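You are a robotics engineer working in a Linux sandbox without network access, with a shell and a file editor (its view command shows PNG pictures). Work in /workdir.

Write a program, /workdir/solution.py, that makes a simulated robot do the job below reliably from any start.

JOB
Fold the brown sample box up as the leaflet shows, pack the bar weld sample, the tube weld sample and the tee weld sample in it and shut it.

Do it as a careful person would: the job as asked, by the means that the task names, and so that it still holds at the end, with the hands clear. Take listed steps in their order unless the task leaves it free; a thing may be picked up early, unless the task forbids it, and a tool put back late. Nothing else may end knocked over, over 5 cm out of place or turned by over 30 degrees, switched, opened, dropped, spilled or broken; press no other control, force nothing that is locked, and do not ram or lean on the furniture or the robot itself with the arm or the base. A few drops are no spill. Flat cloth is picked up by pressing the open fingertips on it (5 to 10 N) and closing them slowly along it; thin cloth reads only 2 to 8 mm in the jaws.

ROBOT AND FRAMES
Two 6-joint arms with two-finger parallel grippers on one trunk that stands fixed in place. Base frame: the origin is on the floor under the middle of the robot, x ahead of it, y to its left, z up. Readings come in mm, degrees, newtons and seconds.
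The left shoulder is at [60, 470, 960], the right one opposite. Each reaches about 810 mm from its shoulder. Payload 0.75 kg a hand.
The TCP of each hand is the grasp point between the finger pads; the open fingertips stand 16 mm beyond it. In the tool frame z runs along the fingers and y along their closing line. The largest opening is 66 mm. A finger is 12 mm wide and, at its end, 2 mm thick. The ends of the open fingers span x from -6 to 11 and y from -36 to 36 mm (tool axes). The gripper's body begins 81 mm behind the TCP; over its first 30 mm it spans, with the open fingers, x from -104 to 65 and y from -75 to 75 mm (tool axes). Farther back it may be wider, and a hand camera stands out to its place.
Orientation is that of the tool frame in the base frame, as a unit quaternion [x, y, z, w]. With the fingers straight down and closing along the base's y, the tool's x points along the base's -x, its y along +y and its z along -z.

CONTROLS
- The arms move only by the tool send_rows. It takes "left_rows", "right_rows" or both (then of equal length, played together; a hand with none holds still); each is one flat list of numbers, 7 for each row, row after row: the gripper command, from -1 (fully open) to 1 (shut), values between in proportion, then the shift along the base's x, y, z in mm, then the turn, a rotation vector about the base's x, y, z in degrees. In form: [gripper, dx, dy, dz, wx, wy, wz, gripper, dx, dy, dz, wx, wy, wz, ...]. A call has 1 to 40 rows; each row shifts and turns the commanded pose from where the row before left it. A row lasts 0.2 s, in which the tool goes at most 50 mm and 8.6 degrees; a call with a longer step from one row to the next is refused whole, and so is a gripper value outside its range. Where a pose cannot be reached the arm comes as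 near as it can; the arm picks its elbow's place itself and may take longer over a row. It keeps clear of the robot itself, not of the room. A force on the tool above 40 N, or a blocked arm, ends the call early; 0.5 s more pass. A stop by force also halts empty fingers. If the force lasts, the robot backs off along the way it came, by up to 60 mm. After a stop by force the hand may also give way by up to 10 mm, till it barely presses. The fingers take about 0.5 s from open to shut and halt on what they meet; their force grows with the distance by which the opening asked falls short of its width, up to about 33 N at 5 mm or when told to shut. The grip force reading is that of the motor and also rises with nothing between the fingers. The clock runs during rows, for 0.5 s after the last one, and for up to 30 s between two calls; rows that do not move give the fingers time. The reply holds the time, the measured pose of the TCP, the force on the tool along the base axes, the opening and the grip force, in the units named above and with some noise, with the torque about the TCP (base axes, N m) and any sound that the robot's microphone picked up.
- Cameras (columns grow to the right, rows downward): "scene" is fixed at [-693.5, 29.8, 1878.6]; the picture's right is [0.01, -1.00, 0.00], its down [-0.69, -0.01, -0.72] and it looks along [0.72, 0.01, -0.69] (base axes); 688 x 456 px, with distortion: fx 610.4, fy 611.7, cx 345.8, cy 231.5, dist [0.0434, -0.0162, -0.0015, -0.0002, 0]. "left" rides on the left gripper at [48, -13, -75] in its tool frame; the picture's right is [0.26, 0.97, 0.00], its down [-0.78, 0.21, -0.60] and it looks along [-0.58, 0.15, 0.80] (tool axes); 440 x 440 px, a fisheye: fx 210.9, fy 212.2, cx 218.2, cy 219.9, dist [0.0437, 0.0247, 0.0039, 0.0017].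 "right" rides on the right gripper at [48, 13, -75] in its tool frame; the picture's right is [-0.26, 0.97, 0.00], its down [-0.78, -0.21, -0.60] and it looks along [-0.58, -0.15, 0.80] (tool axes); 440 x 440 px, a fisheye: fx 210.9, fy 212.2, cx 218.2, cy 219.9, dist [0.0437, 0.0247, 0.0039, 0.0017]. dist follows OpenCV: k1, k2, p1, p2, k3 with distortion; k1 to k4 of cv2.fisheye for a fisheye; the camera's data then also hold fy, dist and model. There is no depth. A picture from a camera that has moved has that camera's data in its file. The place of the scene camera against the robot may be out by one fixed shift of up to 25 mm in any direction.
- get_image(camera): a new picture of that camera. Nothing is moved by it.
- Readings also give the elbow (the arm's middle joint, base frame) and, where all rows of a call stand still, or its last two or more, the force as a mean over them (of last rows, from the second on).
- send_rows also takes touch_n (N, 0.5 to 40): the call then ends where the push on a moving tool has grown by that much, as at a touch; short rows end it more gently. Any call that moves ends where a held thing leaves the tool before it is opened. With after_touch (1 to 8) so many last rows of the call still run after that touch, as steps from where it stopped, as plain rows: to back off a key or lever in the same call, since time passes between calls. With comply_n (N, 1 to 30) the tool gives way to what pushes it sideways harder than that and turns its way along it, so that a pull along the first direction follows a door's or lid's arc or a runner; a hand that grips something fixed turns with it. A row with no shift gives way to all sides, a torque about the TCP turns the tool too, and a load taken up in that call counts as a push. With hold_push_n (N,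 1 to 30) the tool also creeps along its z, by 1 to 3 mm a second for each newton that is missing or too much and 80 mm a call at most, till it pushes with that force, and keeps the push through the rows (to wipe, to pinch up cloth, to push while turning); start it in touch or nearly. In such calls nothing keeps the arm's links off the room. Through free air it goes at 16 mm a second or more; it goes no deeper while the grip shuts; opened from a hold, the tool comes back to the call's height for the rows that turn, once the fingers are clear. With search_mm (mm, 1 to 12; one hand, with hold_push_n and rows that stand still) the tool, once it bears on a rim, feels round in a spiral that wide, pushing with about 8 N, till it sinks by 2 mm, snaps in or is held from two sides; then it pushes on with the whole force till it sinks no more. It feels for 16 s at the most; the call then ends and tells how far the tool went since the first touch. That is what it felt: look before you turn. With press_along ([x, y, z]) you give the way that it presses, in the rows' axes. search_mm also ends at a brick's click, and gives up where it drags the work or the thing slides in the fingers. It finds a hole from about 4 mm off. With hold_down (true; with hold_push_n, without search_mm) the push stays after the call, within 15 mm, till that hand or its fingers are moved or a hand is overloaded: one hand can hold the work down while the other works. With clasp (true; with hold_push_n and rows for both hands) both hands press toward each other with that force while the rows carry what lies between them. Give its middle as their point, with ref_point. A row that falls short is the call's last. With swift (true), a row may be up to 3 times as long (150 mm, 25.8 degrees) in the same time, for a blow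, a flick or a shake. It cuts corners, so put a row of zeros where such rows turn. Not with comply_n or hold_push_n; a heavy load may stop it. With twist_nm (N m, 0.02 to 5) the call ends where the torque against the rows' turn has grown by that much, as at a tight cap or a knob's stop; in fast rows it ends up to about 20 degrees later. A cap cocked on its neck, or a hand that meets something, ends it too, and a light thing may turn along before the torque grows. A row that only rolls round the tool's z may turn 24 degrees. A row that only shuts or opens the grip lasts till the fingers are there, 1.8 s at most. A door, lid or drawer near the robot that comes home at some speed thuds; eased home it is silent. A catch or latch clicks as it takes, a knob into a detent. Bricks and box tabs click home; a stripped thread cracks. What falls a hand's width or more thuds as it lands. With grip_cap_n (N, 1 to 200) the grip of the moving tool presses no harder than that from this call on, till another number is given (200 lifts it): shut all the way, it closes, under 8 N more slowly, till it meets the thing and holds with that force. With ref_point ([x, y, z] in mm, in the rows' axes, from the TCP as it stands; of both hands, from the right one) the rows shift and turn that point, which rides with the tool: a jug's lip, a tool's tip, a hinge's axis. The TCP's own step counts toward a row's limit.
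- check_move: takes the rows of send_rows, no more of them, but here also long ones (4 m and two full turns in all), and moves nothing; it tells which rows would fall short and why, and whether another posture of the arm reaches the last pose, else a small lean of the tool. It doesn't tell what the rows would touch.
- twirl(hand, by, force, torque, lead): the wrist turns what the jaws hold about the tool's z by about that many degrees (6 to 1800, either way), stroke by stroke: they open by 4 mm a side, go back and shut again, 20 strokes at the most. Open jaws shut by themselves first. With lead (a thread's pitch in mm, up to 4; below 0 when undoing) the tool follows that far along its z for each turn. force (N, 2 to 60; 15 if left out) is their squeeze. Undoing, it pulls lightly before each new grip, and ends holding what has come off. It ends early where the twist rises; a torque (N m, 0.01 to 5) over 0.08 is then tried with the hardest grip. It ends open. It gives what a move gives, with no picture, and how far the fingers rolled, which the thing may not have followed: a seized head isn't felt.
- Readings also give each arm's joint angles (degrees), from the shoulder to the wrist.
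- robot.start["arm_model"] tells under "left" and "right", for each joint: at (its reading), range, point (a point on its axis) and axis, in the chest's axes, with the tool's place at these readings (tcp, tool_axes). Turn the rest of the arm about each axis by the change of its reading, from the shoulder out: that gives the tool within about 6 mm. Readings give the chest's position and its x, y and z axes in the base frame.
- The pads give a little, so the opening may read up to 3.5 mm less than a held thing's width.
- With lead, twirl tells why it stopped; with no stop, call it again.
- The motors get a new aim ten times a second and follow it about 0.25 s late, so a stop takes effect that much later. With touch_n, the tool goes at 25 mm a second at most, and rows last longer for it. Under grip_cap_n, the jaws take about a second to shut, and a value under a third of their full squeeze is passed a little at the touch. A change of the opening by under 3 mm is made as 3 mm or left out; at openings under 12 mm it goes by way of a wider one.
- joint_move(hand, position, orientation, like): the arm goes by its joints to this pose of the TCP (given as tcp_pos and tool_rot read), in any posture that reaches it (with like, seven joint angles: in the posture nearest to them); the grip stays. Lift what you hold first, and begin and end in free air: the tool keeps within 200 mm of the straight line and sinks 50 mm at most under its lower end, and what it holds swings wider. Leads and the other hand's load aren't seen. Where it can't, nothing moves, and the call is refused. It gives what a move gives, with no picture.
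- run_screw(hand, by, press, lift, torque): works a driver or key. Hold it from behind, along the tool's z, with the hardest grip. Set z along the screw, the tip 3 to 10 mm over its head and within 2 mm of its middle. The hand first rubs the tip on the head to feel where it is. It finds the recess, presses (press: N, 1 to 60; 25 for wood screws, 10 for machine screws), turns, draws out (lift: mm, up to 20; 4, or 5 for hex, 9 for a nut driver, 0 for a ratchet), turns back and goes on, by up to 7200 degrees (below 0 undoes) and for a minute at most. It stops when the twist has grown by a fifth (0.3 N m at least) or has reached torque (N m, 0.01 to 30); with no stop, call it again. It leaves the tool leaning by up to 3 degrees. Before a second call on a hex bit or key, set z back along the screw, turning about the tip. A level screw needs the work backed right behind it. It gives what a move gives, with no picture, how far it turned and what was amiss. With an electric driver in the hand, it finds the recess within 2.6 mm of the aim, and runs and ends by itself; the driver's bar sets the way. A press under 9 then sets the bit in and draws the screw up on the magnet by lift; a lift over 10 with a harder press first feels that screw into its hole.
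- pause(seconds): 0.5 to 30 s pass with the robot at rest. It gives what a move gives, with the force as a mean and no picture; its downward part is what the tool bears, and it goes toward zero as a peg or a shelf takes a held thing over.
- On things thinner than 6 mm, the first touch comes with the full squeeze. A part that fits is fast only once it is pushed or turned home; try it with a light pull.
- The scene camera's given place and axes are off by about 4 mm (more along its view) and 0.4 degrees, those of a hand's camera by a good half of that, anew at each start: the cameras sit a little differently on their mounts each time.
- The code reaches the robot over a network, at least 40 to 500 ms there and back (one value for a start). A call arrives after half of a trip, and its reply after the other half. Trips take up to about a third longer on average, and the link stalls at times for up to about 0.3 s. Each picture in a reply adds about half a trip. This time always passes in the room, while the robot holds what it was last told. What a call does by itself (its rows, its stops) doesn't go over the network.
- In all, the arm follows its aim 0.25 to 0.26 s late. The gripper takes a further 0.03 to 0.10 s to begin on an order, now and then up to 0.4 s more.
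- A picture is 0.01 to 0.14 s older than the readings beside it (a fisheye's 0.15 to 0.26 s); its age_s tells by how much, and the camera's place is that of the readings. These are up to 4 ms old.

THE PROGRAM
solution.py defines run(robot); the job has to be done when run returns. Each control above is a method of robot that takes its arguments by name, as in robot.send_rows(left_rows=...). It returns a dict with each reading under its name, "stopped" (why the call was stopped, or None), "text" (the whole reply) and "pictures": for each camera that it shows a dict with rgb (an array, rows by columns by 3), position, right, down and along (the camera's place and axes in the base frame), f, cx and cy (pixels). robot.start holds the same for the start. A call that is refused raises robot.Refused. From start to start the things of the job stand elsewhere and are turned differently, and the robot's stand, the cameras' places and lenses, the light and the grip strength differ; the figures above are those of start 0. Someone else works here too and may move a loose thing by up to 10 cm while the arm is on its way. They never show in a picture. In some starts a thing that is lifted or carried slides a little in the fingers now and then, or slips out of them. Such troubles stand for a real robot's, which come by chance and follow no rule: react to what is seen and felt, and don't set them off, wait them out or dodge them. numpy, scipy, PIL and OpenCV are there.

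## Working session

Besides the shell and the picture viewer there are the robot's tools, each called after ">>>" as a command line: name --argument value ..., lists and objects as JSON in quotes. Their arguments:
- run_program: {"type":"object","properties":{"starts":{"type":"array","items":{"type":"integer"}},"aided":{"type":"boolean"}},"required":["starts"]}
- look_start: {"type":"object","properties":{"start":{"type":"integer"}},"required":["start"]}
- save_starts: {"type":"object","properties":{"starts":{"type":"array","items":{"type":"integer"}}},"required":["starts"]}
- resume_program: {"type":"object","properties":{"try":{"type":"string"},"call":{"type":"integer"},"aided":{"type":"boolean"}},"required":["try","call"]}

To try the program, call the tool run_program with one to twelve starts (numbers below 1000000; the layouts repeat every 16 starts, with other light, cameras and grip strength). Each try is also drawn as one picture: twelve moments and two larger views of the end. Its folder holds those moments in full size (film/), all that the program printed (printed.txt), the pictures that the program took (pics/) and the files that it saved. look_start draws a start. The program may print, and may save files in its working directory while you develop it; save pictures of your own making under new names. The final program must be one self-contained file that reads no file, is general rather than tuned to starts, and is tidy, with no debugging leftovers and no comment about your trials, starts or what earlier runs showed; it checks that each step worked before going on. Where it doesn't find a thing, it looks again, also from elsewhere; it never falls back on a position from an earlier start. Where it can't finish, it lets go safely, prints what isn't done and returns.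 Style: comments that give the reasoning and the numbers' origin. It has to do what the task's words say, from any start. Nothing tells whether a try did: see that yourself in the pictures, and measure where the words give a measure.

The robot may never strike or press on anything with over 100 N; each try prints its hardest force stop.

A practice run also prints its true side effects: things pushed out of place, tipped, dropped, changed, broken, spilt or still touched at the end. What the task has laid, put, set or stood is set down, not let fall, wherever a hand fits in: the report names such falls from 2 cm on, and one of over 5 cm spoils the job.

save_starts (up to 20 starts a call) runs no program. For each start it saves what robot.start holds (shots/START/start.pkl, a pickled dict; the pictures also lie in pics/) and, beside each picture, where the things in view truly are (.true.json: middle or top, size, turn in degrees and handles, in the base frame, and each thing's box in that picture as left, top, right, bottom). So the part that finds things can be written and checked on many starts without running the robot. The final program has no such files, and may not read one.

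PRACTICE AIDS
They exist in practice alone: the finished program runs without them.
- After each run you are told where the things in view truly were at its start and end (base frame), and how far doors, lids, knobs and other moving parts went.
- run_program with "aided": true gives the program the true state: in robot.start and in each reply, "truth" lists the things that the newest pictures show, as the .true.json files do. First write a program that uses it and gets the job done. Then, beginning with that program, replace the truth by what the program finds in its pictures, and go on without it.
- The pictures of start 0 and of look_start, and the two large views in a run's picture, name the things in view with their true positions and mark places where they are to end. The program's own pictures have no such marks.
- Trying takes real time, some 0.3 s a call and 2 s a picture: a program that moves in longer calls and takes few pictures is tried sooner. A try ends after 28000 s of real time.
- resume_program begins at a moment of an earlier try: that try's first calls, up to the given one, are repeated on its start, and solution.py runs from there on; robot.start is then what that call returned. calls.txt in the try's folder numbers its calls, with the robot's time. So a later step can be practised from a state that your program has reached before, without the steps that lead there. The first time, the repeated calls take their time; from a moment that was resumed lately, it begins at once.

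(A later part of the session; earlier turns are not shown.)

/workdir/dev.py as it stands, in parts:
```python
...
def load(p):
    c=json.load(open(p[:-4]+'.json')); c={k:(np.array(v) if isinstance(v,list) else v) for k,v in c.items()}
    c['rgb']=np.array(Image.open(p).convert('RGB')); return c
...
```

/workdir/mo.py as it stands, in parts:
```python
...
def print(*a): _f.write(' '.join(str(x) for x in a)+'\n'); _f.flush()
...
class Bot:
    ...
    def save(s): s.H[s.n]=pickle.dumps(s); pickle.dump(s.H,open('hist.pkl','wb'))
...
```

```bash
cd /workdir; cat dev.py an3.py an4.py maps.py sheet.py; ls runs | tail -20; ls shots/0 shots/0/pics
```

```text
"""Development helpers (not used by the final program)."""
import numpy as np, cv2, json, pickle
from PIL import Image
def load(p):
    c=json.load(open(p[:-4]+'.json')); c={k:(np.array(v) if isinstance(v,list) else v) for k,v in c.items()}
    c['rgb']=np.array(Image.open(p).convert('RGB')); return c
def project(c,P):
    P=np.asarray(P,float); d=P-c['position']
    x,y,z=d@c['right'],d@c['down'],d@c['along']; k=c['dist']
    if c['model']=='fisheye':
        r=np.hypot(x,y)+1e-9; t=np.arctan2(r,z); t2=t*t
        s=t*(1+t2*(k[0]+t2*(k[1]+t2*(k[2]+t2*k[3]))))/r; u,v=x*s,y*s
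    else:
        a,b=x/z,y/z; r2=a*a+b*b; s=1+r2*(k[0]+r2*(k[1]+r2*k[4]))
        u=a*s+2*k[2]*a*b+k[3]*(r2+2*a*a); v=b*s+k[2]*(r2+2*b*b)+2*k[3]*a*b
    return np.stack([u*c['f']+c['cx'],v*c['fy']+c['cy']],-1)
def ortho(c,o,ex,ey,w,h,res):
    U,V=np.meshgrid((np.arange(int(w/res))+.5)*res-w/2,h/2-(np.arange(int(h/res))+.5)*res)
    P=np.array(o)+U[...,None]*np.array(ex)+V[...,None]*np.array(ey)
    m=project(c,P).astype(np.float32)
    return cv2.remap(c['rgb'],m[...,0],m[...,1],cv2.INTER_CUBIC)
import pickle,sys,glob,cv2; from kin import *; from dev import *
from scipy.optimize import least_squares
from scipy.ndimage import map_coordinates
np.set_printoptions(suppress=True,precision=1,linewidth=200)
HALF=np.array([(0,322.5),(72,322.5),(82,284),(87,282),(87,275.5),(127,259.5),(127,179),(114,153.5),(99.5,137.5),(88.5,134),(94,132),(130,132),(139,113),(140,78),(140,-78),(139,-118),(130,-137),(94,-137),(92,-131),(88,-136),(87,-183),(69,-183),(67,-186),(35,-186),(33,-183),(0,-183)],float)
def samples(half,step=6):
    P=[];N=[];I=[]
    for sg in (1,-1):
        for i,(a,b) in enumerate(zip(half[:-1],half[1:])):
            L=np.linalg.norm(b-a)
            if L<12: continue
            u=(b-a)/L; n=np.array([-u[1],u[0]])
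            for t in np.linspace(3,L-3,max(2,int(L/step))): P.append((a+u*t)*[sg,1]);N.append(n*[sg,1]);I.append(i)
    return np.array(P),np.array(N),np.array(I)
def moved(c,x):
    R=Rot.from_rotvec(x[3:],degrees=True); d=dict(c); d['position']=c['position']+x[:3]
    for k in ('right','down','along'): d[k]=R.apply(c[k])
    return d
def fit(c,o,yaw,half=HALF):
    R=Rz(np.radians(yaw)); P,N,I=samples(half); P=np.c_[P,0*P[:,0]]@R.T+[o[0],o[1],740]; N=np.c_[N,0*N[:,0]]@R.T
    P[:,2]+=3*(((c['position']-P)*N).sum(1)<0)
    im=cv2.GaussianBlur(c['rgb'].astype(np.float32),(0,0),0.7); f=im[...,0]-im[...,2]; s=f/(im.sum(-1)+30)
    x=np.zeros(6)
    for W in (24,20,12,6,3,3):
        d=moved(c,x); u=project(d,P); n=project(d,P+N*.5)-u; t=project(d,P+np.cross(N,[0,0,.5]))-u; t/=np.linalg.norm(t,axis=1)[:,None]; n-=t*(n*t).sum(1)[:,None]; n/=np.linalg.norm(n,axis=1)[:,None]
        k=np.arange(-W-3,W+3.01,.5); U=u[:,None]+k[:,None]*n[:,None]
        F=map_coordinates(f,[U[...,1],U[...,0]],order=1); S=map_coordinates(s,[U[...,1],U[...,0]],order=1)
        G=(F[:,4:-8]-F[:,8:-4])*((S[:,:-12]>0.06)&(S[:,12:]<-0.04)); j=G.argmax(1).clip(1,G.shape[1]-2); r=np.arange(len(j)); ok=G[r,j]>10
        G=F[:,4:-8]-F[:,8:-4]; a,b,e=G[r,j-1],G[r,j],G[r,j+1]; off=k[j+6]+.5*np.clip((a-e)/(2*(a-2*b+e)-1e-9),-1,1); q=u+off[:,None]*n
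        res=lambda x:np.r_[((project(moved(c,x),P[ok])-q[ok])*n[ok]).sum(1),x/[20,20,20,5,5,5]]
        x=least_squares(res,x,loss='soft_l1' if W>6 else 'cauchy',f_scale=max(.5,W/8)).x
    r=res(x)[:-6]; mm=r/np.abs(((project(moved(c,x),P[ok]+N[ok])-project(moved(c,x),P[ok]))*n[ok]).sum(1))
    fit.obs=(P[ok],N[ok],q[ok],n[ok],I[ok]); return x,r,mm,I[ok]
if __name__=='__main__':
    d=glob.glob(f'runs/{sys.argv[1]}*')[0]
    st,L,PP=pickle.load(open(d+'/log.pkl','rb')); out=[]; M=[];II=[]
    for n,h,c,rd,T in PP:
        x,r,mm,I=fit(c,T['box']['centre'],float(sys.argv[2])); M+=list(mm);II+=list(I)
        tip=np.array(rd[h+'_tcp_pos'])+Rot.from_quat(rd[h+'_tool_rot']).apply([0,0,16]); e=Rot.from_rotvec(x[3:],degrees=True).apply(tip-c['position'])+c['position']+x[:3]-tip
        print(n,h,len(r),round(np.median(abs(r)),2),x,'tip',e,np.degrees(qread(h,rd)).round()); out.append((h,c,rd,x,len(r),np.median(abs(r)),fit.obs))
    M=np.array(M);II=np.array(II)
    print([(int(i),round(float(-np.median(M[II==i])),1)) for i in np.unique(II)])
    pickle.dump(out,open(d+'/fit.pkl','wb'))
import pickle,sys,glob; from kin import *; from dev import *; from an3 import HALF
from scipy.optimize import least_squares
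np.set_printoptions(suppress=True,precision=2,linewidth=200)
def grav(h,q):
    p,R,ax,pt=fk(h,q,True); e,w=pt[2],pt[3]; t=np.zeros(6)
    for j0,c,m in ((1,(pt[0]+e)/2+(e-pt[0])*0.18,0.8),(2,(e+w)/2,0.85),(5,w+R[:,2]*100-R[:,0]*10,0.8)):
        for j in range(j0+1): t[j]+=ax[j]@np.cross((c-pt[j])/1000,[0,0,-9.81*m])
    return t
d=glob.glob(f'runs/{sys.argv[1]}*')[0]
F=pickle.load(open(d+'/fit.pkl','rb')); D=[]
for h,c,rd,x,n,m,obs in F:
    p=np.array(rd[h+'_tcp_pos']); R=Rot.from_quat(rd[h+'_tool_rot']).as_matrix(); q=ik(h,p,R); C=np.column_stack([c['right'],c['down'],c['along']])
    sg=SG[h]; cR=Rot.from_matrix([[-.2557*sg,-.7754,-.5773],[.9667,-.2054*sg,-.1525*sg],[0,-.5971,.8022]]).as_matrix(); cp=np.array([47.3,12.6*sg,-74.7])
    R=Rot.from_matrix(C@cR.T).as_matrix(); q=ik(h,c['position']-R@cp,R)
    D.append((h,c,q,grav(h,q),cp,cR,obs))
for h in []: 
    v=[x for x in D if x[0]==h]; print(h,np.mean([x[4] for x in v],0),np.std([x[4] for x in v],0),np.mean([x[5] for x in v],0).round(4).tolist())
def res(x,w):
    out=[]
    for h,c,q,g,cp,cR,(P,N,u,n,I) in D:
        y=x[:24] if h=='left' else x[24:48]
        p,R=fk(h,q+np.radians(y[:6]+y[6:12]*g+y[18:24]*np.sign(g))); C=R@Rot.from_rotvec(y[15:18],degrees=True).as_matrix()@cR
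        e=dict(c,position=p+R@(cp+y[12:15]),right=C[:,0],down=C[:,1],along=C[:,2])
        Q=(P+N*x[51:][I][:,None]-[388,59,0])@Rz(np.radians(x[48])).T+[388+x[49],59+x[50],0]
        out.append(((project(e,Q)-u)*n).sum(1))
    res.each=[np.sqrt(np.mean(np.minimum(o**2,9))) for o in out]
    return np.r_[np.concatenate(out),x/w]
for name,a,b in (('offs',1e-3,1e-3),('comp',.3,1e-3)):
    w=np.r_[[3]*6,[a]*6,[2]*3,[.3]*3,[b]*6]; w=np.r_[w,w,.3,.3,.3,[1]*26]
    s=least_squares(res,np.zeros(77),args=(w,),loss='soft_l1',f_scale=.5,max_nfev=40,x_scale=w); res(s.x,w)
    print(name,np.round(res.each,1)); print(s.x[:48].reshape(2,24)); print(s.x[48:51],s.x[51:].round(1))
import json,glob,pickle,numpy as np,cv2
from dev import *; from an3 import HALF; from kin import Rz
tiles=[]
for s in [0,3,4,6,10,11,14,5,1,2,7,8,9,12,13,15]:
    c=load(glob.glob(f'shots/{s}/pics/*scene.png')[0]); T={}
    for f in glob.glob(f'shots/{s}/pics/*.true.json'):
        for t in json.load(open(f))['things']: T[t['name']]=t
    res=3.6; im=ortho(c,[450,130,740],[0,-1,0],[1,0,0],1400,900,res).copy()
    px=lambda p:(int((130-p[1])/res+700/res),int((450-p[0])/res+450/res))
    b=T['brown sample box']; P=np.r_[HALF,HALF[::-1]*[-1,1]]@Rz(np.radians(b['yaw']))[:2,:2].T+b['centre'][:2]
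    cv2.polylines(im,[np.array([px(p) for p in P])],True,(255,255,0))
    for n,t in T.items():
        if 'weld' in n or n=='leaflet':
            w,d=t['size'][:2]; Q=np.array([(-w,-d),(w,-d),(w,d),(-w,d)])/2@Rz(np.radians(t['yaw']))[:2,:2].T+t['centre'][:2]
            cv2.polylines(im,[np.array([px(p) for p in Q])],True,(255,0,0) if 'weld' in n else (255,0,255))
    for sh in ((60,470),(60,-470)): cv2.circle(im,px(sh),int(580/res),(0,255,0))
    cv2.line(im,px((195,800)),px((195,-600)),(0,255,255)); cv2.putText(im,str(s),(3,18),0,.7,(255,255,0),2); tiles.append(im)
    print(s,b['centre'][:2],b['yaw'],[(n[:4],t['centre'][:2],t['yaw']) for n,t in T.items() if 'weld' in n or n=='leaflet'])
Image.fromarray(np.vstack([np.hstack(tiles[i:i+4]) for i in range(0,16,4)])).save('v/a.png')
import sys,glob
from PIL import Image, ImageDraw
run=sys.argv[1]; keys=sys.argv[2].split(','); cols=int(sys.argv[3]) if len(sys.argv)>3 else 4; sc=float(sys.argv[4]) if len(sys.argv)>4 else 1
d=sorted(glob.glob(f'/workdir/runs/{run.strip(".")}*'))[-1]
fs=[]
allp=sorted(glob.glob(d+'/pics/*.png'))
for k in keys:
    if k.startswith('i'): fs.append(allp[int(k[1:])])
    elif k.startswith('f'): fs+=sorted(glob.glob(f'{d}/film/{int(k[1:]):02d}_*.png'))
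    elif ':' in k: a,b=k.split(':'); fs+=[f for f in allp if int(a)<=int(f.split('/')[-1].split('_')[0])<=int(b)]
    else: fs+=sorted(glob.glob(f'{d}/pics/{int(k):03d}_*.png'))
ims=[]
for f in fs:
    im=Image.open(f).convert('RGB'); im=im.resize((int(im.width*sc),int(im.height*sc)),Image.LANCZOS); ImageDraw.Draw(im).text((3,3),f.split('/')[-1],fill=(255,255,0)); ims.append(im)
rows=[ims[i:i+cols] for i in range(0,len(ims),cols)]
W=max(sum(i.width for i in r) for r in rows); H=sum(max(i.height for i in r) for r in rows)
o=Image.new('RGB',(W,H)); y=0
for r in rows:
    x=0
    for i in r: o.paste(i,(x,y)); x+=i.width
    y+=max(i.height for i in r)
o.save('/workdir/v/a.png'); print(o.size)
028_start1
029_start1
030_start1
031_start1
032_start1
033_start1
034_start1
035_start1
036_start1
037_start1
038_start1
039_start1
040_start1
041_start1
042_start1
043_start1
044_start1
045_start1
046_start1
047_start1
shots/0:
pics
start.pkl

shots/0/pics:
000_left.json
000_left.png
000_left.true.json
000_right.json
000_right.png
000_right.true.json
000_scene.json
000_scene.png
000_scene.true.json
```

```bash
cd /workdir; python3 maps.py > /tmp/maps.txt; cat /tmp/maps.txt | sed -e 's/  */ /g'
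```

```text
0 [283.0, 299.0] -118.0 [('bar ', [558.0, 15.0], 141.0), ('tube', [570.0, -138.0], -153.0), ('tee ', [372.0, 21.0], -37.0)]
3 [321.0, 294.0] 45.0 [('bar ', [582.0, 143.0], 106.0), ('tube', [545.0, 249.0], 34.0), ('tee ', [452.0, -155.0], -48.0), ('leaf', [606.0, 467.0], -55.0)]
4 [380.0, 250.0] 71.0 [('bar ', [409.0, -130.0], 116.0), ('tube', [552.0, -5.0], -60.0), ('tee ', [602.0, -158.0], -4.0)]
6 [352.0, 190.0] 49.0 [('bar ', [613.0, -79.0], -22.0), ('tube', [525.0, -29.0], 65.0), ('tee ', [419.0, -110.0], -42.0)]
10 [433.0, 253.0] 26.0 [('bar ', [548.0, 21.0], -129.0), ('tube', [452.0, -31.0], -51.0), ('tee ', [618.0, 71.0], 143.0)]
11 [302.0, 171.0] 51.0 [('bar ', [596.0, -97.0], 4.0), ('tube', [395.0, -86.0], -46.0), ('tee ', [481.0, -150.0], -67.0)]
14 [424.0, 208.0] 27.0 [('bar ', [385.0, -89.0], 5.0), ('tube', [510.0, -32.0], 75.0), ('tee ', [646.0, 136.0], 55.0)]
5 [324.0, 59.0] -24.0 [('bar ', [313.0, -291.0], -168.0), ('tube', [298.0, -203.0], 168.0), ('tee ', [554.0, -235.0], 178.0)]
1 [388.0, 59.0] 1.0 [('bar ', [589.0, -182.0], -49.0), ('tube', [497.0, -300.0], -108.0), ('tee ', [334.0, -276.0], -48.0)]
2 [468.0, 6.0] -8.0 [('bar ', [605.0, -251.0], 0.0), ('tube', [627.0, -157.0], -109.0), ('tee ', [462.0, -240.0], -28.0)]
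7 [474.0, 31.0] 12.0 [('bar ', [509.0, -228.0], 30.0), ('tube', [392.0, -259.0], 177.0), ('tee ', [554.0, -343.0], -90.0)]
8 [462.0, 74.0] -11.0 [('bar ', [601.0, -328.0], 69.0), ('tube', [398.0, -207.0], 180.0), ('tee ', [522.0, -233.0], -79.0)]
9 [430.0, 42.0] 2.0 [('bar ', [401.0, -226.0], -79.0), ('tube', [325.0, -355.0], 122.0), ('tee ', [524.0, -385.0], 137.0)]
12 [466.0, 16.0] 3.0 [('bar ', [317.0, -193.0], -50.0), ('tube', [539.0, -382.0], 159.0), ('tee ', [305.0, -298.0], 79.0)]
13 [397.0, -6.0] -5.0 [('bar ', [304.0, -328.0], 88.0), ('tube', [341.0, -233.0], 131.0), ('tee ', [527.0, -316.0], -174.0)]
15 [436.0, 19.0] 22.0 [('bar ', [364.0, -335.0], -7.0), ('tube', [495.0, -231.0], -89.0), ('tee ', [558.0, -277.0], -66.0)]
```

View /workdir/v/a.png

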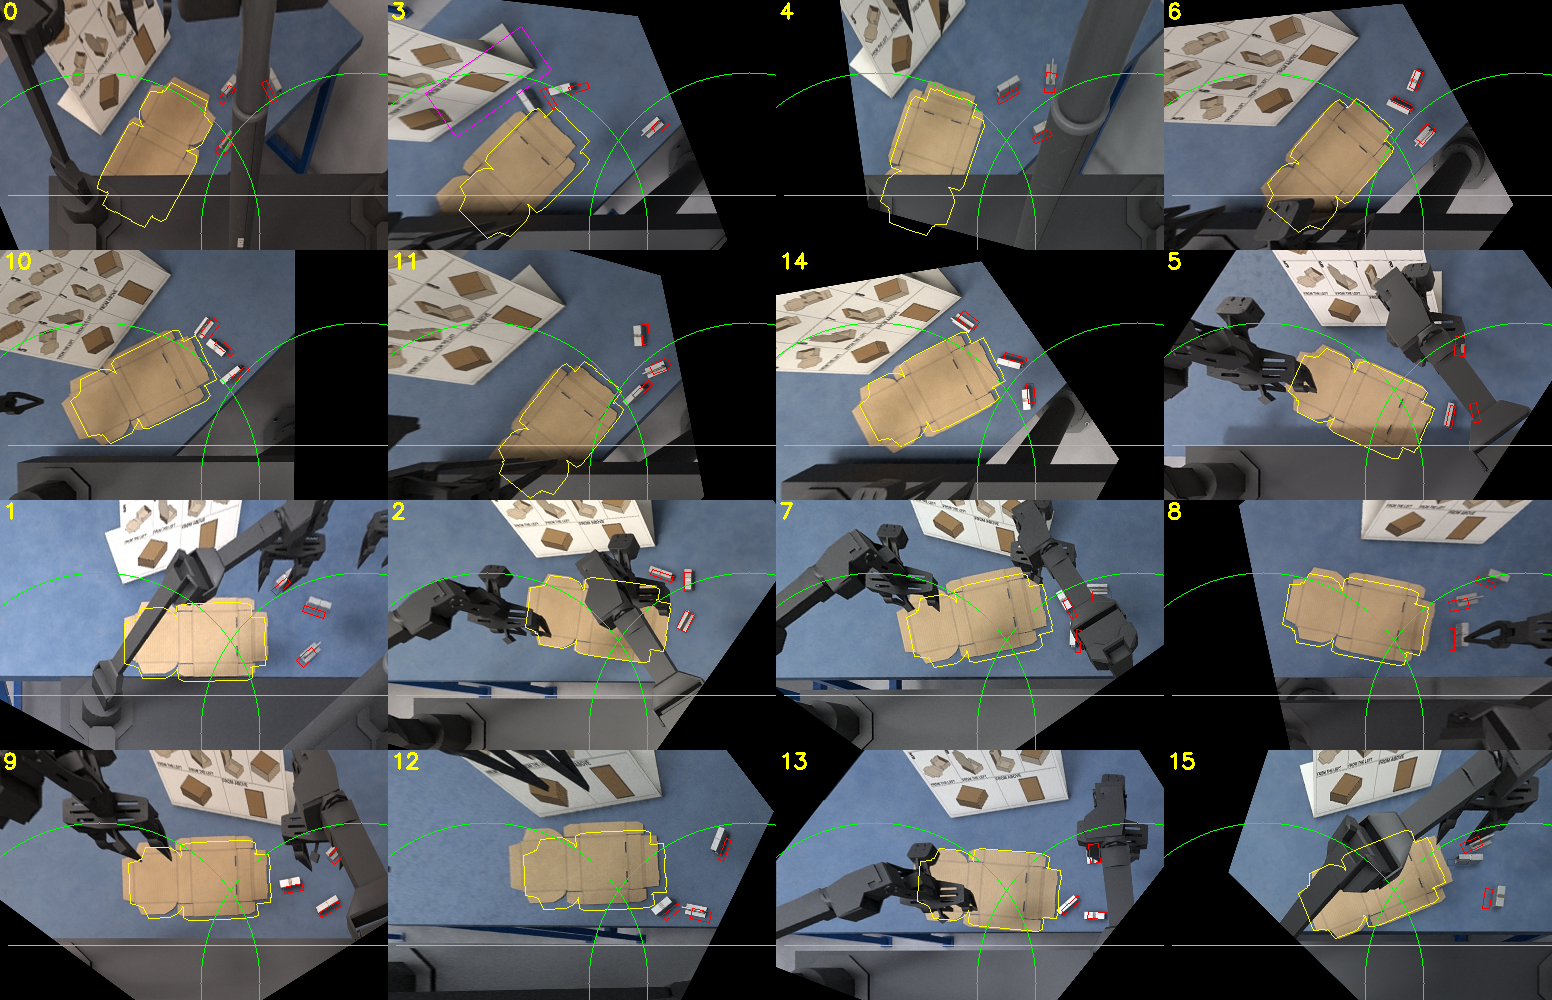

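View /workdir/start0/pics/000_scene.png

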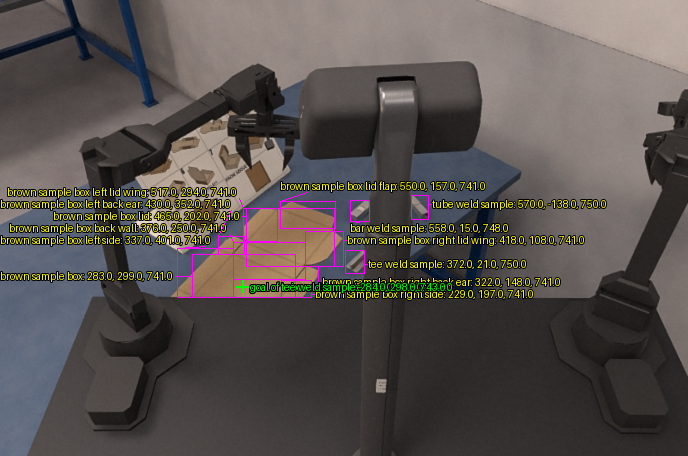

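```bash
cd /workdir; for r in runs/0[234]*; do echo -n "$(basename $r):$(ls $r/pics/*left*.png 2>/dev/null | wc -l)/$(ls $r/pics/*right*.png 2>/dev/null | wc -l) "; done; echo; ls runs/047_start1 runs/047_start1/pics | head -40; grep -h "STOP" runs/*/out.txt | cut -c1-90 | sort | uniq -c | sort -rn | head; tail -5 runs/046_start1/calls.txt | cut -c1-300; cat runs/047_start1/pics/$(ls runs/047_start1/pics | grep json | tail -1)
```

```text
020_start1:0/0 021_start1:2/0 022_start1:7/0 023_start1:4/0 024_start1:3/0 025_start1:3/0 026_start1:3/0 027_start1:2/2 028_start1:0/2 029_start1:0/2 030_start1:0/0 031_start1:6/0 032_start1:5/0 033_start1:0/2 034_start1:3/0 035_start1:5/0 036_start1:3/0 037_start1:3/0 038_start1:2/0 039_start1:3/0 040_start1:3/1 041_start1:4/0 042_start1:8/0 043_start1:7/0 044_start1:0/0 045_start1:0/6 046_start1:4/2 047_start1:4/0 
runs/047_start1:
calls.txt
film
film.png
hist.pkl
out.txt
pics
printed.txt
solution.py

runs/047_start1/pics:
686_scene.json
686_scene.png
701_left.json
701_left.png
704_left.json
704_left.png
708_left.json
708_left.png
713_scene.json
713_scene.png
715_left.json
715_left.png
717_scene.json
717_scene.png
      4 STOP stopped in row 5 (left hand): the held thing left the tool; the comman
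      3 STOP stopped in row 5 (left hand): the force on the tool passed its limit a
      3 STOP stopped in row 1 (left hand): the held thing left the tool; the comman
      2 STOP stopped in row 5 (right hand): the force on the tool passed its limit 
      2 STOP stopped in row 3 (left hand): the held thing left the tool; the comman
      1 STOP stopped in row 6 (left hand): the held thing left the tool; the comman
      1 STOP stopped in row 6 (left hand): the force on the tool passed its limit a
      1 STOP stopped in row 5 (right hand): the held thing left the tool; the comma
      1 STOP stopped in row 4 (left hand): the force on the tool passed its limit a
      1 STOP stopped in row 3 (right hand): the force on the tool passed its limit 
626 1080.9 s get_image
627 1101.5 s pause
628 1101.6 s get_image
629 1104.5 s send_rows
630 1104.5 s get_image
{"position": [-674.0, 552.5, 2042.5], "right": [-0.4673, -0.8841, 0.0], "down": [-0.618, 0.3266, -0.7151], "along": [0.6323, -0.3342, -0.699], "f": 610.4, "cx": 345.8, "cy": 231.5, "fy": 611.7, "dist": [0.0434, -0.0162, -0.0015, -0.0002, 0], "model": "radial", "age_s": 0.096}
```

```bash
cd /workdir; python3 - <<'E'
import pickle,glob,mo
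seen=0
for f in sorted(glob.glob('runs/04*/hist.pkl')):
    H=pickle.load(open(f,'rb'))
    for k,v in H.items():
        b=pickle.loads(v)
        if b.last.get('stopped') and seen<3 and k not in globals().setdefault('ks',set()):
            ks.add(k); seen+=1; print(f,k,b.last['stopped']); print(b.last['text'][:900]); print(list(b.last)); print('--')
E
rm -f out.txt
```

```text
runs/040_start1/hist.pkl 54 stopped in row 11 (left hand): the force on the tool passed its limit at 47 N (the readings are from after the stop); the commanded pose is now the measured one
time: 74.9
left_tcp_pos: [438.3, 144.0, 765.4]
left_tool_rot: [0.634, 0.622, 0.325, 0.326]
left_wrist_force: [-1.0, 2.6, 1.3]
left_torque: [0.11, 0.7, 0.11]
left_finger_gap: 2.5
left_finger_force: 20.9
left_joint angles: [56.5, 41.9, 0.0, 109.3, -100.4, 43.5, 54.1]
left_elbow: [195.1, 266.1, 1142.8]
right_tcp_pos: [368.4, -276.0, 1025.1]
right_tool_rot: [-0.001, 1.0, -0.005, -0.01]
right_wrist_force: [0.9, -0.2, 0.2]
right_torque: [0.04, -0.02, 0.01]
right_finger_gap: 66.1
right_finger_force: 0.0
right_joint angles: [32.1, 2.2, 0.0, 94.1, 0.1, 85.1, 32.0]
right_elbow: [120.0, -431.9, 1258.1]
left joints allow a turn about the tool's z of: [230.0, -120.0]
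chest position: [0.1, 0.0, 960.2]
chest axes: [[1.0, 0.0, 0.0], [0.0, 1.0, 0.0], [0.0, 0.0, 1.0]]
stops so far: 1, the hardest at 47 N
stopped in row 11 (left hand): the force on the tool passed its limit at 47 N (the readings are from a
['stopped', 'text', 'time', 'left_tcp_pos', 'left_tool_rot', 'left_wrist_force', 'left_torque', 'left_finger_gap', 'left_finger_force', 'left_joint angles', 'left_elbow', 'right_tcp_pos', 'right_tool_rot', 'right_wrist_force', 'right_torque', 'right_finger_gap', 'right_finger_force', 'right_joint angles', 'right_elbow', "left joints allow a turn about the tool's z of", 'chest position', 'chest axes', 'stops so far', 'stopped in row 11 (left hand)', 'truth']
--
runs/040_start1/hist.pkl 214 stopped in row 2 (left hand): the held thing left the tool; the commanded pose is now the measured one
time: 373.4
left_tcp_pos: [371.3, 154.0, 771.8]
left_tool_rot: [0.032, 0.995, -0.099, 0.006]
left_wrist_force: [-1.8, 1.3, 3.0]
left_torque: [0.24, -0.07, 0.04]
left_finger_gap: 21.3
left_finger_force: 11.9
left_joint angles: [41.7, 31.7, 0.0, 104.6, 14.2, 36.8, 27.0]
left_elbow: [216.0, 332.0, 1184.0]
right_tcp_pos: [356.5, -437.3, 1016.8]
right_tool_rot: [0.03, 0.999, 0.016, -0.015]
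right_wrist_force: [1.0, 0.1, -0.7]
right_torque: [0.01, 0.02, 0.04]
right_finger_gap: 65.8
right_finger_force: 0.1
right_joint angles: [4.9, -9.8, 0.0, 109.3, 2.0, 82.1, 8.0]
right_elbow: [68.1, -469.1, 1265.9]
left joints allow a turn about the tool's z of: [200.0, -150.0]
chest position: [0.1, 0.1, 960.2]
chest axes: [[1.0, 0.0, 0.0001], [0.0, 1.0, 0.0], [-0.0001, 0.0, 1.0]]
stops so far: 1, the hardest at 47 N
stopped in row 2 (left hand): the held thing left the tool; the commanded pose is now the meas
['stopped', 'text', 'time', 'left_tcp_pos', 'left_tool_rot', 'left_wrist_force', 'left_torque', 'left_finger_gap', 'left_finger_force', 'left_joint angles', 'left_elbow', 'right_tcp_pos', 'right_tool_rot', 'right_wrist_force', 'right_torque', 'right_finger_gap', 'right_finger_force', 'right_joint angles', 'right_elbow', "left joints allow a turn about the tool's z of", 'chest position', 'chest axes', 'stops so far', 'stopped in row 2 (left hand)', 'truth']
--
runs/040_start1/hist.pkl 279 stopped in row 3 (left hand): the held thing left the tool; the commanded pose is now the measured one
time: 483.1
left_tcp_pos: [380.7, 292.1, 760.3]
left_tool_rot: [0.042, 0.992, -0.119, -0.007]
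left_wrist_force: [-0.1, -0.4, -1.7]
left_torque: [0.0, 0.21, -0.04]
left_finger_gap: 18.8
left_finger_force: 3.1
left_joint angles: [21.9, 25.8, 0.0, 120.5, 25.2, 32.4, -4.3]
left_elbow: [230.9, 400.9, 1204.1]
right_tcp_pos: [356.4, -437.5, 1017.1]
right_tool_rot: [0.031, 0.999, 0.016, -0.014]
right_wrist_force: [0.6, 0.5, -1.0]
right_torque: [0.06, 0.02, 0.06]
right_finger_gap: 65.8
right_finger_force: 0.0
right_joint angles: [4.9, -9.9, 0.0, 109.3, 2.0, 82.1, 8.1]
right_elbow: [67.1, -469.1, 1265.9]
left joints allow a turn about the tool's z of: [170.0, -180.0]
chest position: [0.1, 0.0, 960.2]
chest axes: [[1.0, 0.0, 0.0], [0.0, 1.0, 0.0001], [0.0, -0.0001, 1.0]]
stops so far: 1, the hardest at 47 N
stopped in row 3 (left hand): the held thing left the tool; the commanded pose is now the me
['stopped', 'text', 'time', 'left_tcp_pos', 'left_tool_rot', 'left_wrist_force', 'left_torque', 'left_finger_gap', 'left_finger_force', 'left_joint angles', 'left_elbow', 'right_tcp_pos', 'right_tool_rot', 'right_wrist_force', 'right_torque', 'right_finger_gap', 'right_finger_force', 'right_joint angles', 'right_elbow', "left joints allow a turn about the tool's z of", 'chest position', 'chest axes', 'stops so far', 'stopped in row 3 (left hand)', 'truth']
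--
```

```bash
cd /workdir; python3 - <<'E'
import glob
from PIL import Image, ImageDraw
fs=[]
for r,idx in (('022',[0,3,5]),('027',[0,1]),('042',[0,4,7]),('043',[3]),('045',[0,2]),('046',[1])):
    a=sorted(f for f in glob.glob(f'runs/{r}*/pics/*.png') if 'scene' not in f); fs+=[a[i] for i in idx]
o=Image.new('RGB',(440*4,440*3))
for i,f in enumerate(fs):
    im=Image.open(f).convert('RGB'); ImageDraw.Draw(im).text((3,3),f[5:],fill=(255,255,0)); o.paste(im,(i%4*440,i//4*440))
o.save('v/a.png')
E
```

```text
(no output)
```

View /workdir/v/a.png

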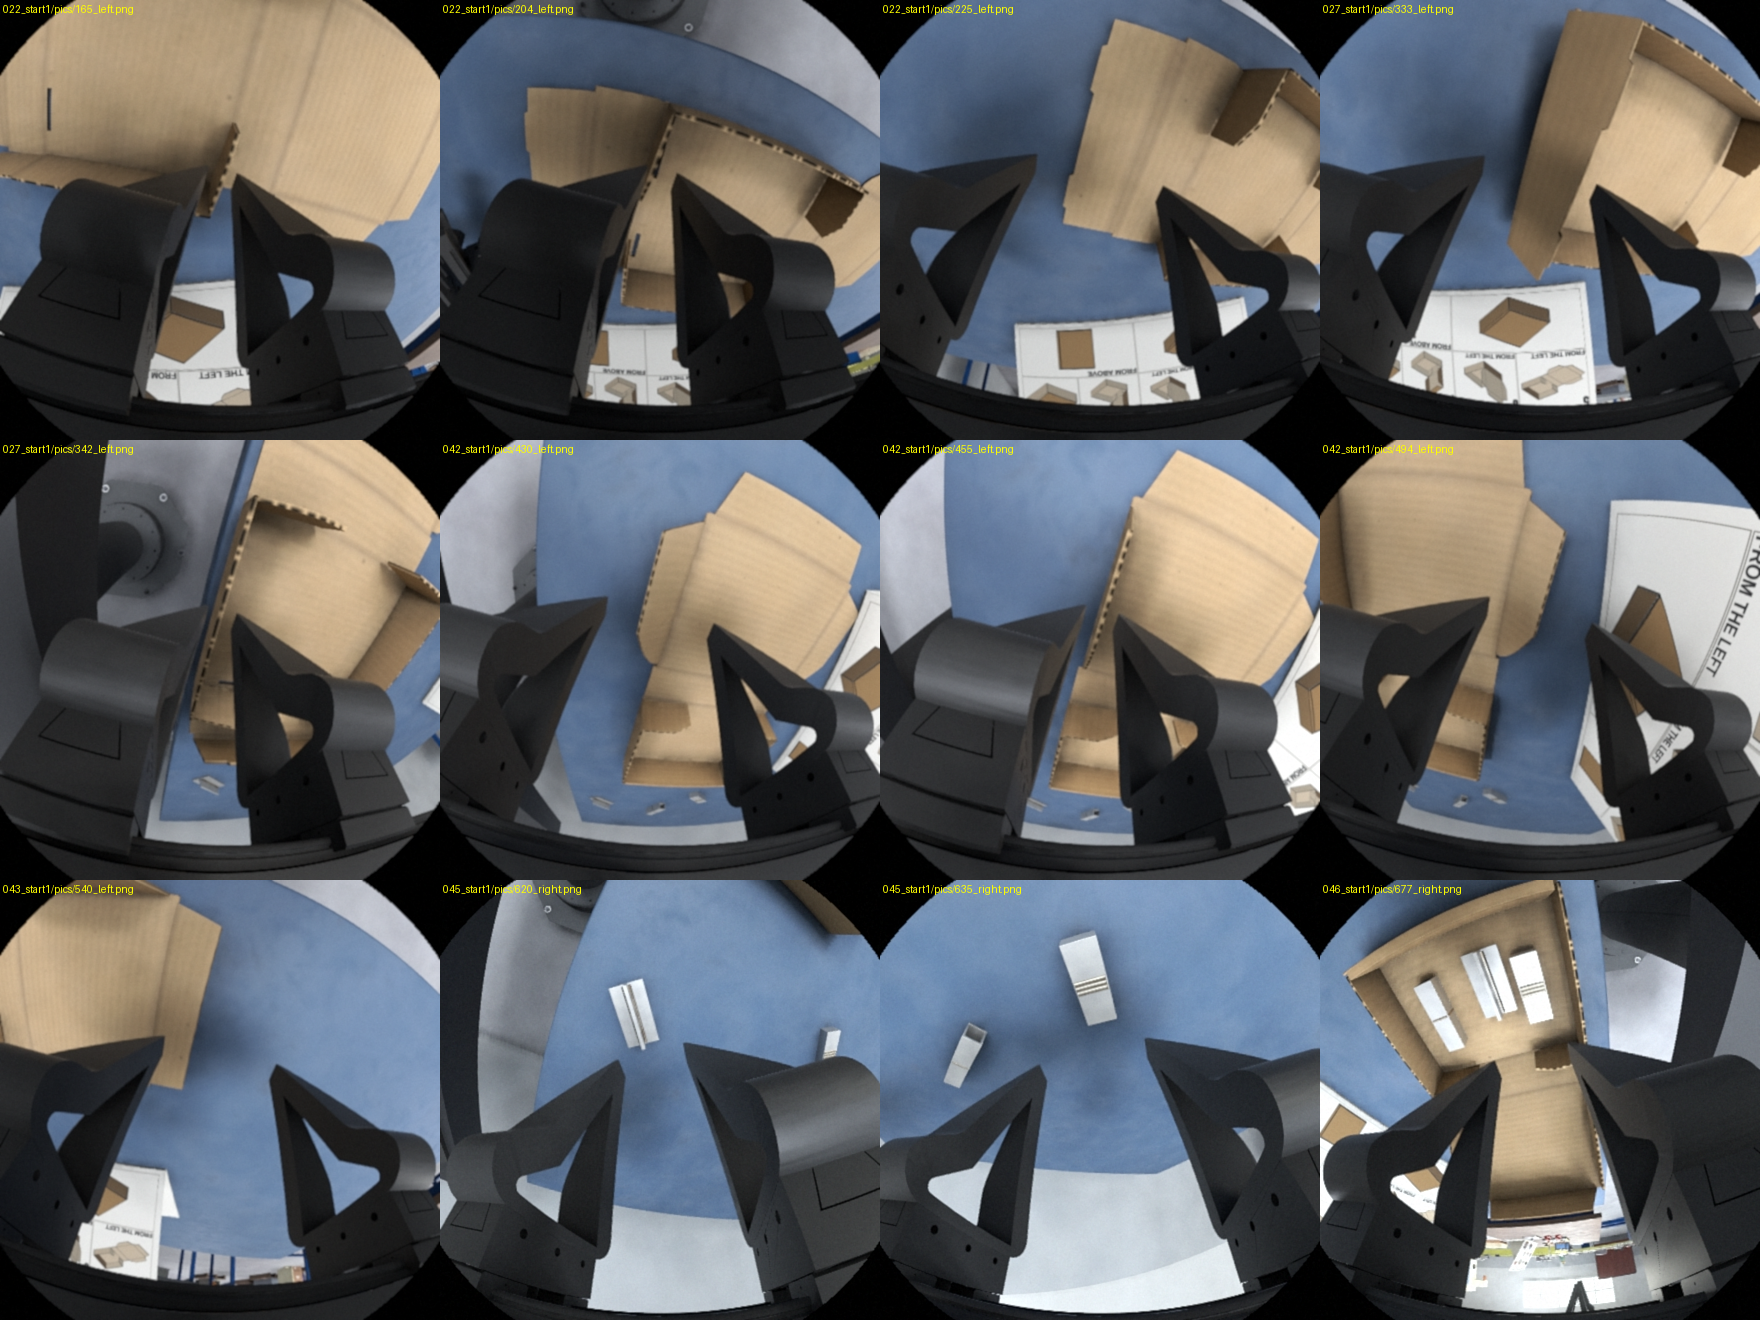

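```bash
cd /workdir; grep -h "SHORT" runs/*/out.txt | cut -c1-330 | tail -4; python3 - <<'E'
import pickle
s=pickle.load(open('shots/1/start.pkl','rb'))
for j in s['arm_model']['left'] if isinstance(s['arm_model']['left'],list) else s['arm_model']['left'].items(): print(j)
print([k for k in s], s['pictures']['left'].keys())
E
for r in 036 037 040; do echo == $r; ./o $r | cut -c1-170; done
```

```text
SHORT ['right hand out of reach, approached as far as the arm can: row 19 (row 19: the arm would meet the other arm; short by 34.0 mm and 3.0 degrees)']
SHORT ['right hand out of reach, approached as far as the arm can: row 1 (row 1: the arm would meet the other arm; short by 28.0 mm and 1.0 degrees)']
SHORT ['right hand out of reach, approached as far as the arm can: row 21 (row 21: the arm is stretched; short by 12.0 mm and 6.0 degrees)']
SHORT ['right hand out of reach, approached as far as the arm can: row 1 (row 1: the arm is stretched; short by 21.0 mm and 2.0 degrees)']
('at', [63.27, 34.74, 0.0, 42.39, 0.09, 104.19, 62.98])
('range', [[-175.0, 175.0], [-104.0, 70.0], [0.0, 0.0], [2.0, 178.0], [-175.0, 175.0], [-105.0, 126.0], [-175.0, 175.0]])
('point', [[60.0, 470.0, -48.1], [60.0, 470.0, 0.0], [60.0, 470.0, 0.0], [158.9, 273.6, 212.6], [246.6, 99.5, 257.1], [290.5, 12.4, 279.4], [289.3, 14.5, 174.7]])
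('axis', [[0.0, 0.0, -1.0], [0.8931, 0.4499, 0.0], [0.0, 0.0, 0.0], [0.8931, 0.4499, 0.0], [-0.4386, 0.8707, -0.2227], [0.8933, 0.4496, -0.0015], [0.0118, -0.02, 0.9997]])
('slides', [False, False, False, False, False, False, False])
('tcp', [288.2, 16.4, 79.7])
('tool_axes', [[-0.9999, 0.0044, 0.0111], [0.0047, 0.9998, 0.02], [-0.011, 0.02, -0.9997]])
['stopped', 'text', 'time', 'left_tcp_pos', 'left_tool_rot', 'left_wrist_force', 'left_torque', 'left_finger_gap', 'left_finger_force', 'left_joint angles', 'left_elbow', 'right_tcp_pos', 'right_tool_rot', 'right_wrist_force', 'right_torque', 'right_finger_gap', 'right_finger_force', 'right_joint angles', 'right_elbow', 'chest position', 'chest axes', 'pictures', 'arm_model'] dict_keys(['position', 'right', 'down', 'along', 'f', 'cx', 'cy', 'fy', 'dist', 'model', 'age_s', 'rgb'])
== 036
292 l hold err [-1.3 2.5 0.5] 0d F [-2 4 30] gap 0.0 | 376,247,9 
[54.8 63.0 62.0 92.4 39.2 -25.5]
297 r push err [1.1 -2.6 -0.1] 0d F [-11 -14 6] gap 65.8 | 376,247,9 lfe=88 fw=82 wt=3 iw=80 rfe=88
298 r over err [0.4 0.2 1.9] 0d F [1 -1 5] gap 29.4 | 376,247,9 lfe=90 fw=89 iw=89 rfe=90
299 r press err [0.5 -2.0 -3.2] 1d F [1 3 16] gap 31.1 | 376,247,9 lfe=89 fw=88 wt=7 iw=109 rfe=89
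300 l unload err [-0.8 3.1 -1.9] 0d F [5 -3 -7] gap 0.0 | 376,247,9 iw=110 rs=83
305 l down err [2.0 0.7 2.3] 0d F [-6 7 8] gap 0.0 | 377,246,9 t1 z743.0 ls=84 lfe=90 fw=90 wt=10 iw=122 bw=-1 rs=84 rfe=90
306 l in err [4.2 -1.9 5.8] 1d F [-5 10 9] gap 0.0 | 385,239,4 t1 z743.0 ls=86 wt=22 rs=86
307 l in2 err [4.7 -2.3 6.4] 1d F [-4 8 7] gap 0.0 | 388,237,2 t3 z745.0 wt=28 iw=125
308 PIC left 388,237,2 t3 z745.0 
309 r F20 err [1.6 -4.1 -4.8] 1d F [-5 -11 26] gap 32.8 | 389,237,2 t3 z746.0 ls=87 wt=29 rs=87
310 r F26 err [1.6 -3.8 -5.4] 1d F [-2 -5 29] gap 33.6 | 389,237,2 t3 z745.0 wt=32
311 PIC left 389,237,2 t3 z745.0 
312 PIC scene 389,237,2 t3 z745.0 
== 037
[-1.0 -0.0 0.]
302 l above err [-1.9 0.1 -3.3] 0d F [-7 8 1] gap 49.8 | 376,247,9 iw=111
STOP stopped in row 12 (left hand): the held thing left the tool; the comma
305 l down err [0.0 0.0 0.] 0d F [1 -1 2] gap 31.4 | 377,245,9 t1 z743.0 ls=86 lfe=90 fw=90 wt=20 iw=123 bw=-2 rs=86 rfe=90
306 l in err [-0.0 0.5 3.9] 0d F [0 -1 6] gap 22.4 | 378,245,9 t1 z743.0 ls=87 wt=31 iw=125 bw=-1 rs=87
307 l squeeze err [0.9 -1.6 5.6] 1d F [8 -10 -5] gap 13.4 | 379,244,8 fw=91 wt=47 iw=124 bw=0
308 PIC left 379,244,9 wt=48
309 r F14 err [0.5 0.5 -1.3] 1d F [1 0 0] gap 29.1 | 378,245,9 ls=88 wt=57 iw=122 rs=88
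310 r F20 err [0.0 -0.1 -2.1] 1d F [2 4 4] gap 30.2 | 377,245,10 wt=59 iw=121
311 r F26 err [-0.2 -0.6 -2.4] 1d F [9 11 8] gap 30.8 | 377,245,10 fw=90 iw=120
312 r F32 err [-1.1 -2.0 -2.9] 1d F [4 8 14] gap 31.6 | 376,244,10 
313 PIC left 376,244,10 
314 l cap8 err [-0.6 -2.3 5.8] 1d F [3 -7 -5] gap 9.5 | 376,244,10 wt=60 iw=119
315 l 16 err [-0.1 -2.4 5.6] 1d F [2 -3 0] gap 16.8 | 376,243,9 wt=61 iw=111
316 PIC left 376,243,9 
317 PIC scene 376,243,9 rlw=0
== 040
312 r fix err [-0.3 2.0 11.2] 1d F [1 1 2] gap 0.0 | 379,247,9 ls=88 wt=58 iw=121 rs=88
313 r fix err [-0.1 0.4 1.7] 0d F [-11 -11 6] gap 0.0 | 379,247,9 
314 r on err [0.8 0.5 3.0 ] 0d F [-7 -8 7] gap 0.0 | 379,247,9 
315 l cap8 err [2.2 0.9 5.6] 1d F [5 -5 0] gap 9.5 | 379,248,9 fw=90 wt=59 iw=120
316 r F8 err [-1.1 -1.8 -0.8] 0d F [-1 -1 9] gap 0.0 | 379,248,9 wt=60 rlw=0
59.7 119.7 90.5
317 r F14 err [-1.2 -1.9 -1.0 ] 0d F [1 1 14] gap 0.0 | 379,248,9 iw=119
60.0 119.4 90.5
318 r F20 err [-1.2 -2.0 -1.1] 1d F [12 10 17] gap 0.0 | 378,248,9 
60.5 119.0 90.5
319 r F25 err [-1.5 -2.8 -1.2] 1d F [7 6 22] gap 0.0 | 378,248,9 t1 z742.0 wt=62 iw=118 bw=-1
61.5 118.1 90.5
320 r F29 err [-1.7 -2.8 -1.3] 1d F [12 9 27] gap 0.0 | 378,248,9 t1 z742.0 
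61.9 117.7 90.4
321 r F33 err [-1.9 -3.0 -1.7] 1d F [19 16 26] gap 0.0 | 377,248,9 t1 z742.0 wt=66 iw=114
65.7 114.1 90.2
322 PIC left 377,248,9 t1 z742.0 
323 PIC right 377,248,9 t1 z742.0 
377,248,10 t1 z742.0 wt=72 iw=109
325 l 16 err [0.3 1.6 5.1] 0d F [3 -3 0] gap 17.1 heard: click, click | 376,247,10 t2 z744.0 ls=89 wt=86 iw=94 bw=-2 rs=89 lid=-1
326 PIC left 376,247,10 t2 z744.0 
327 r up err [0.8 -0.9 -9.3] 1d F [-1 1 -4] gap 0.0 | 374,245,10 fw=89 bw=0 lid=0
328 PIC scene 374,245,10 
```

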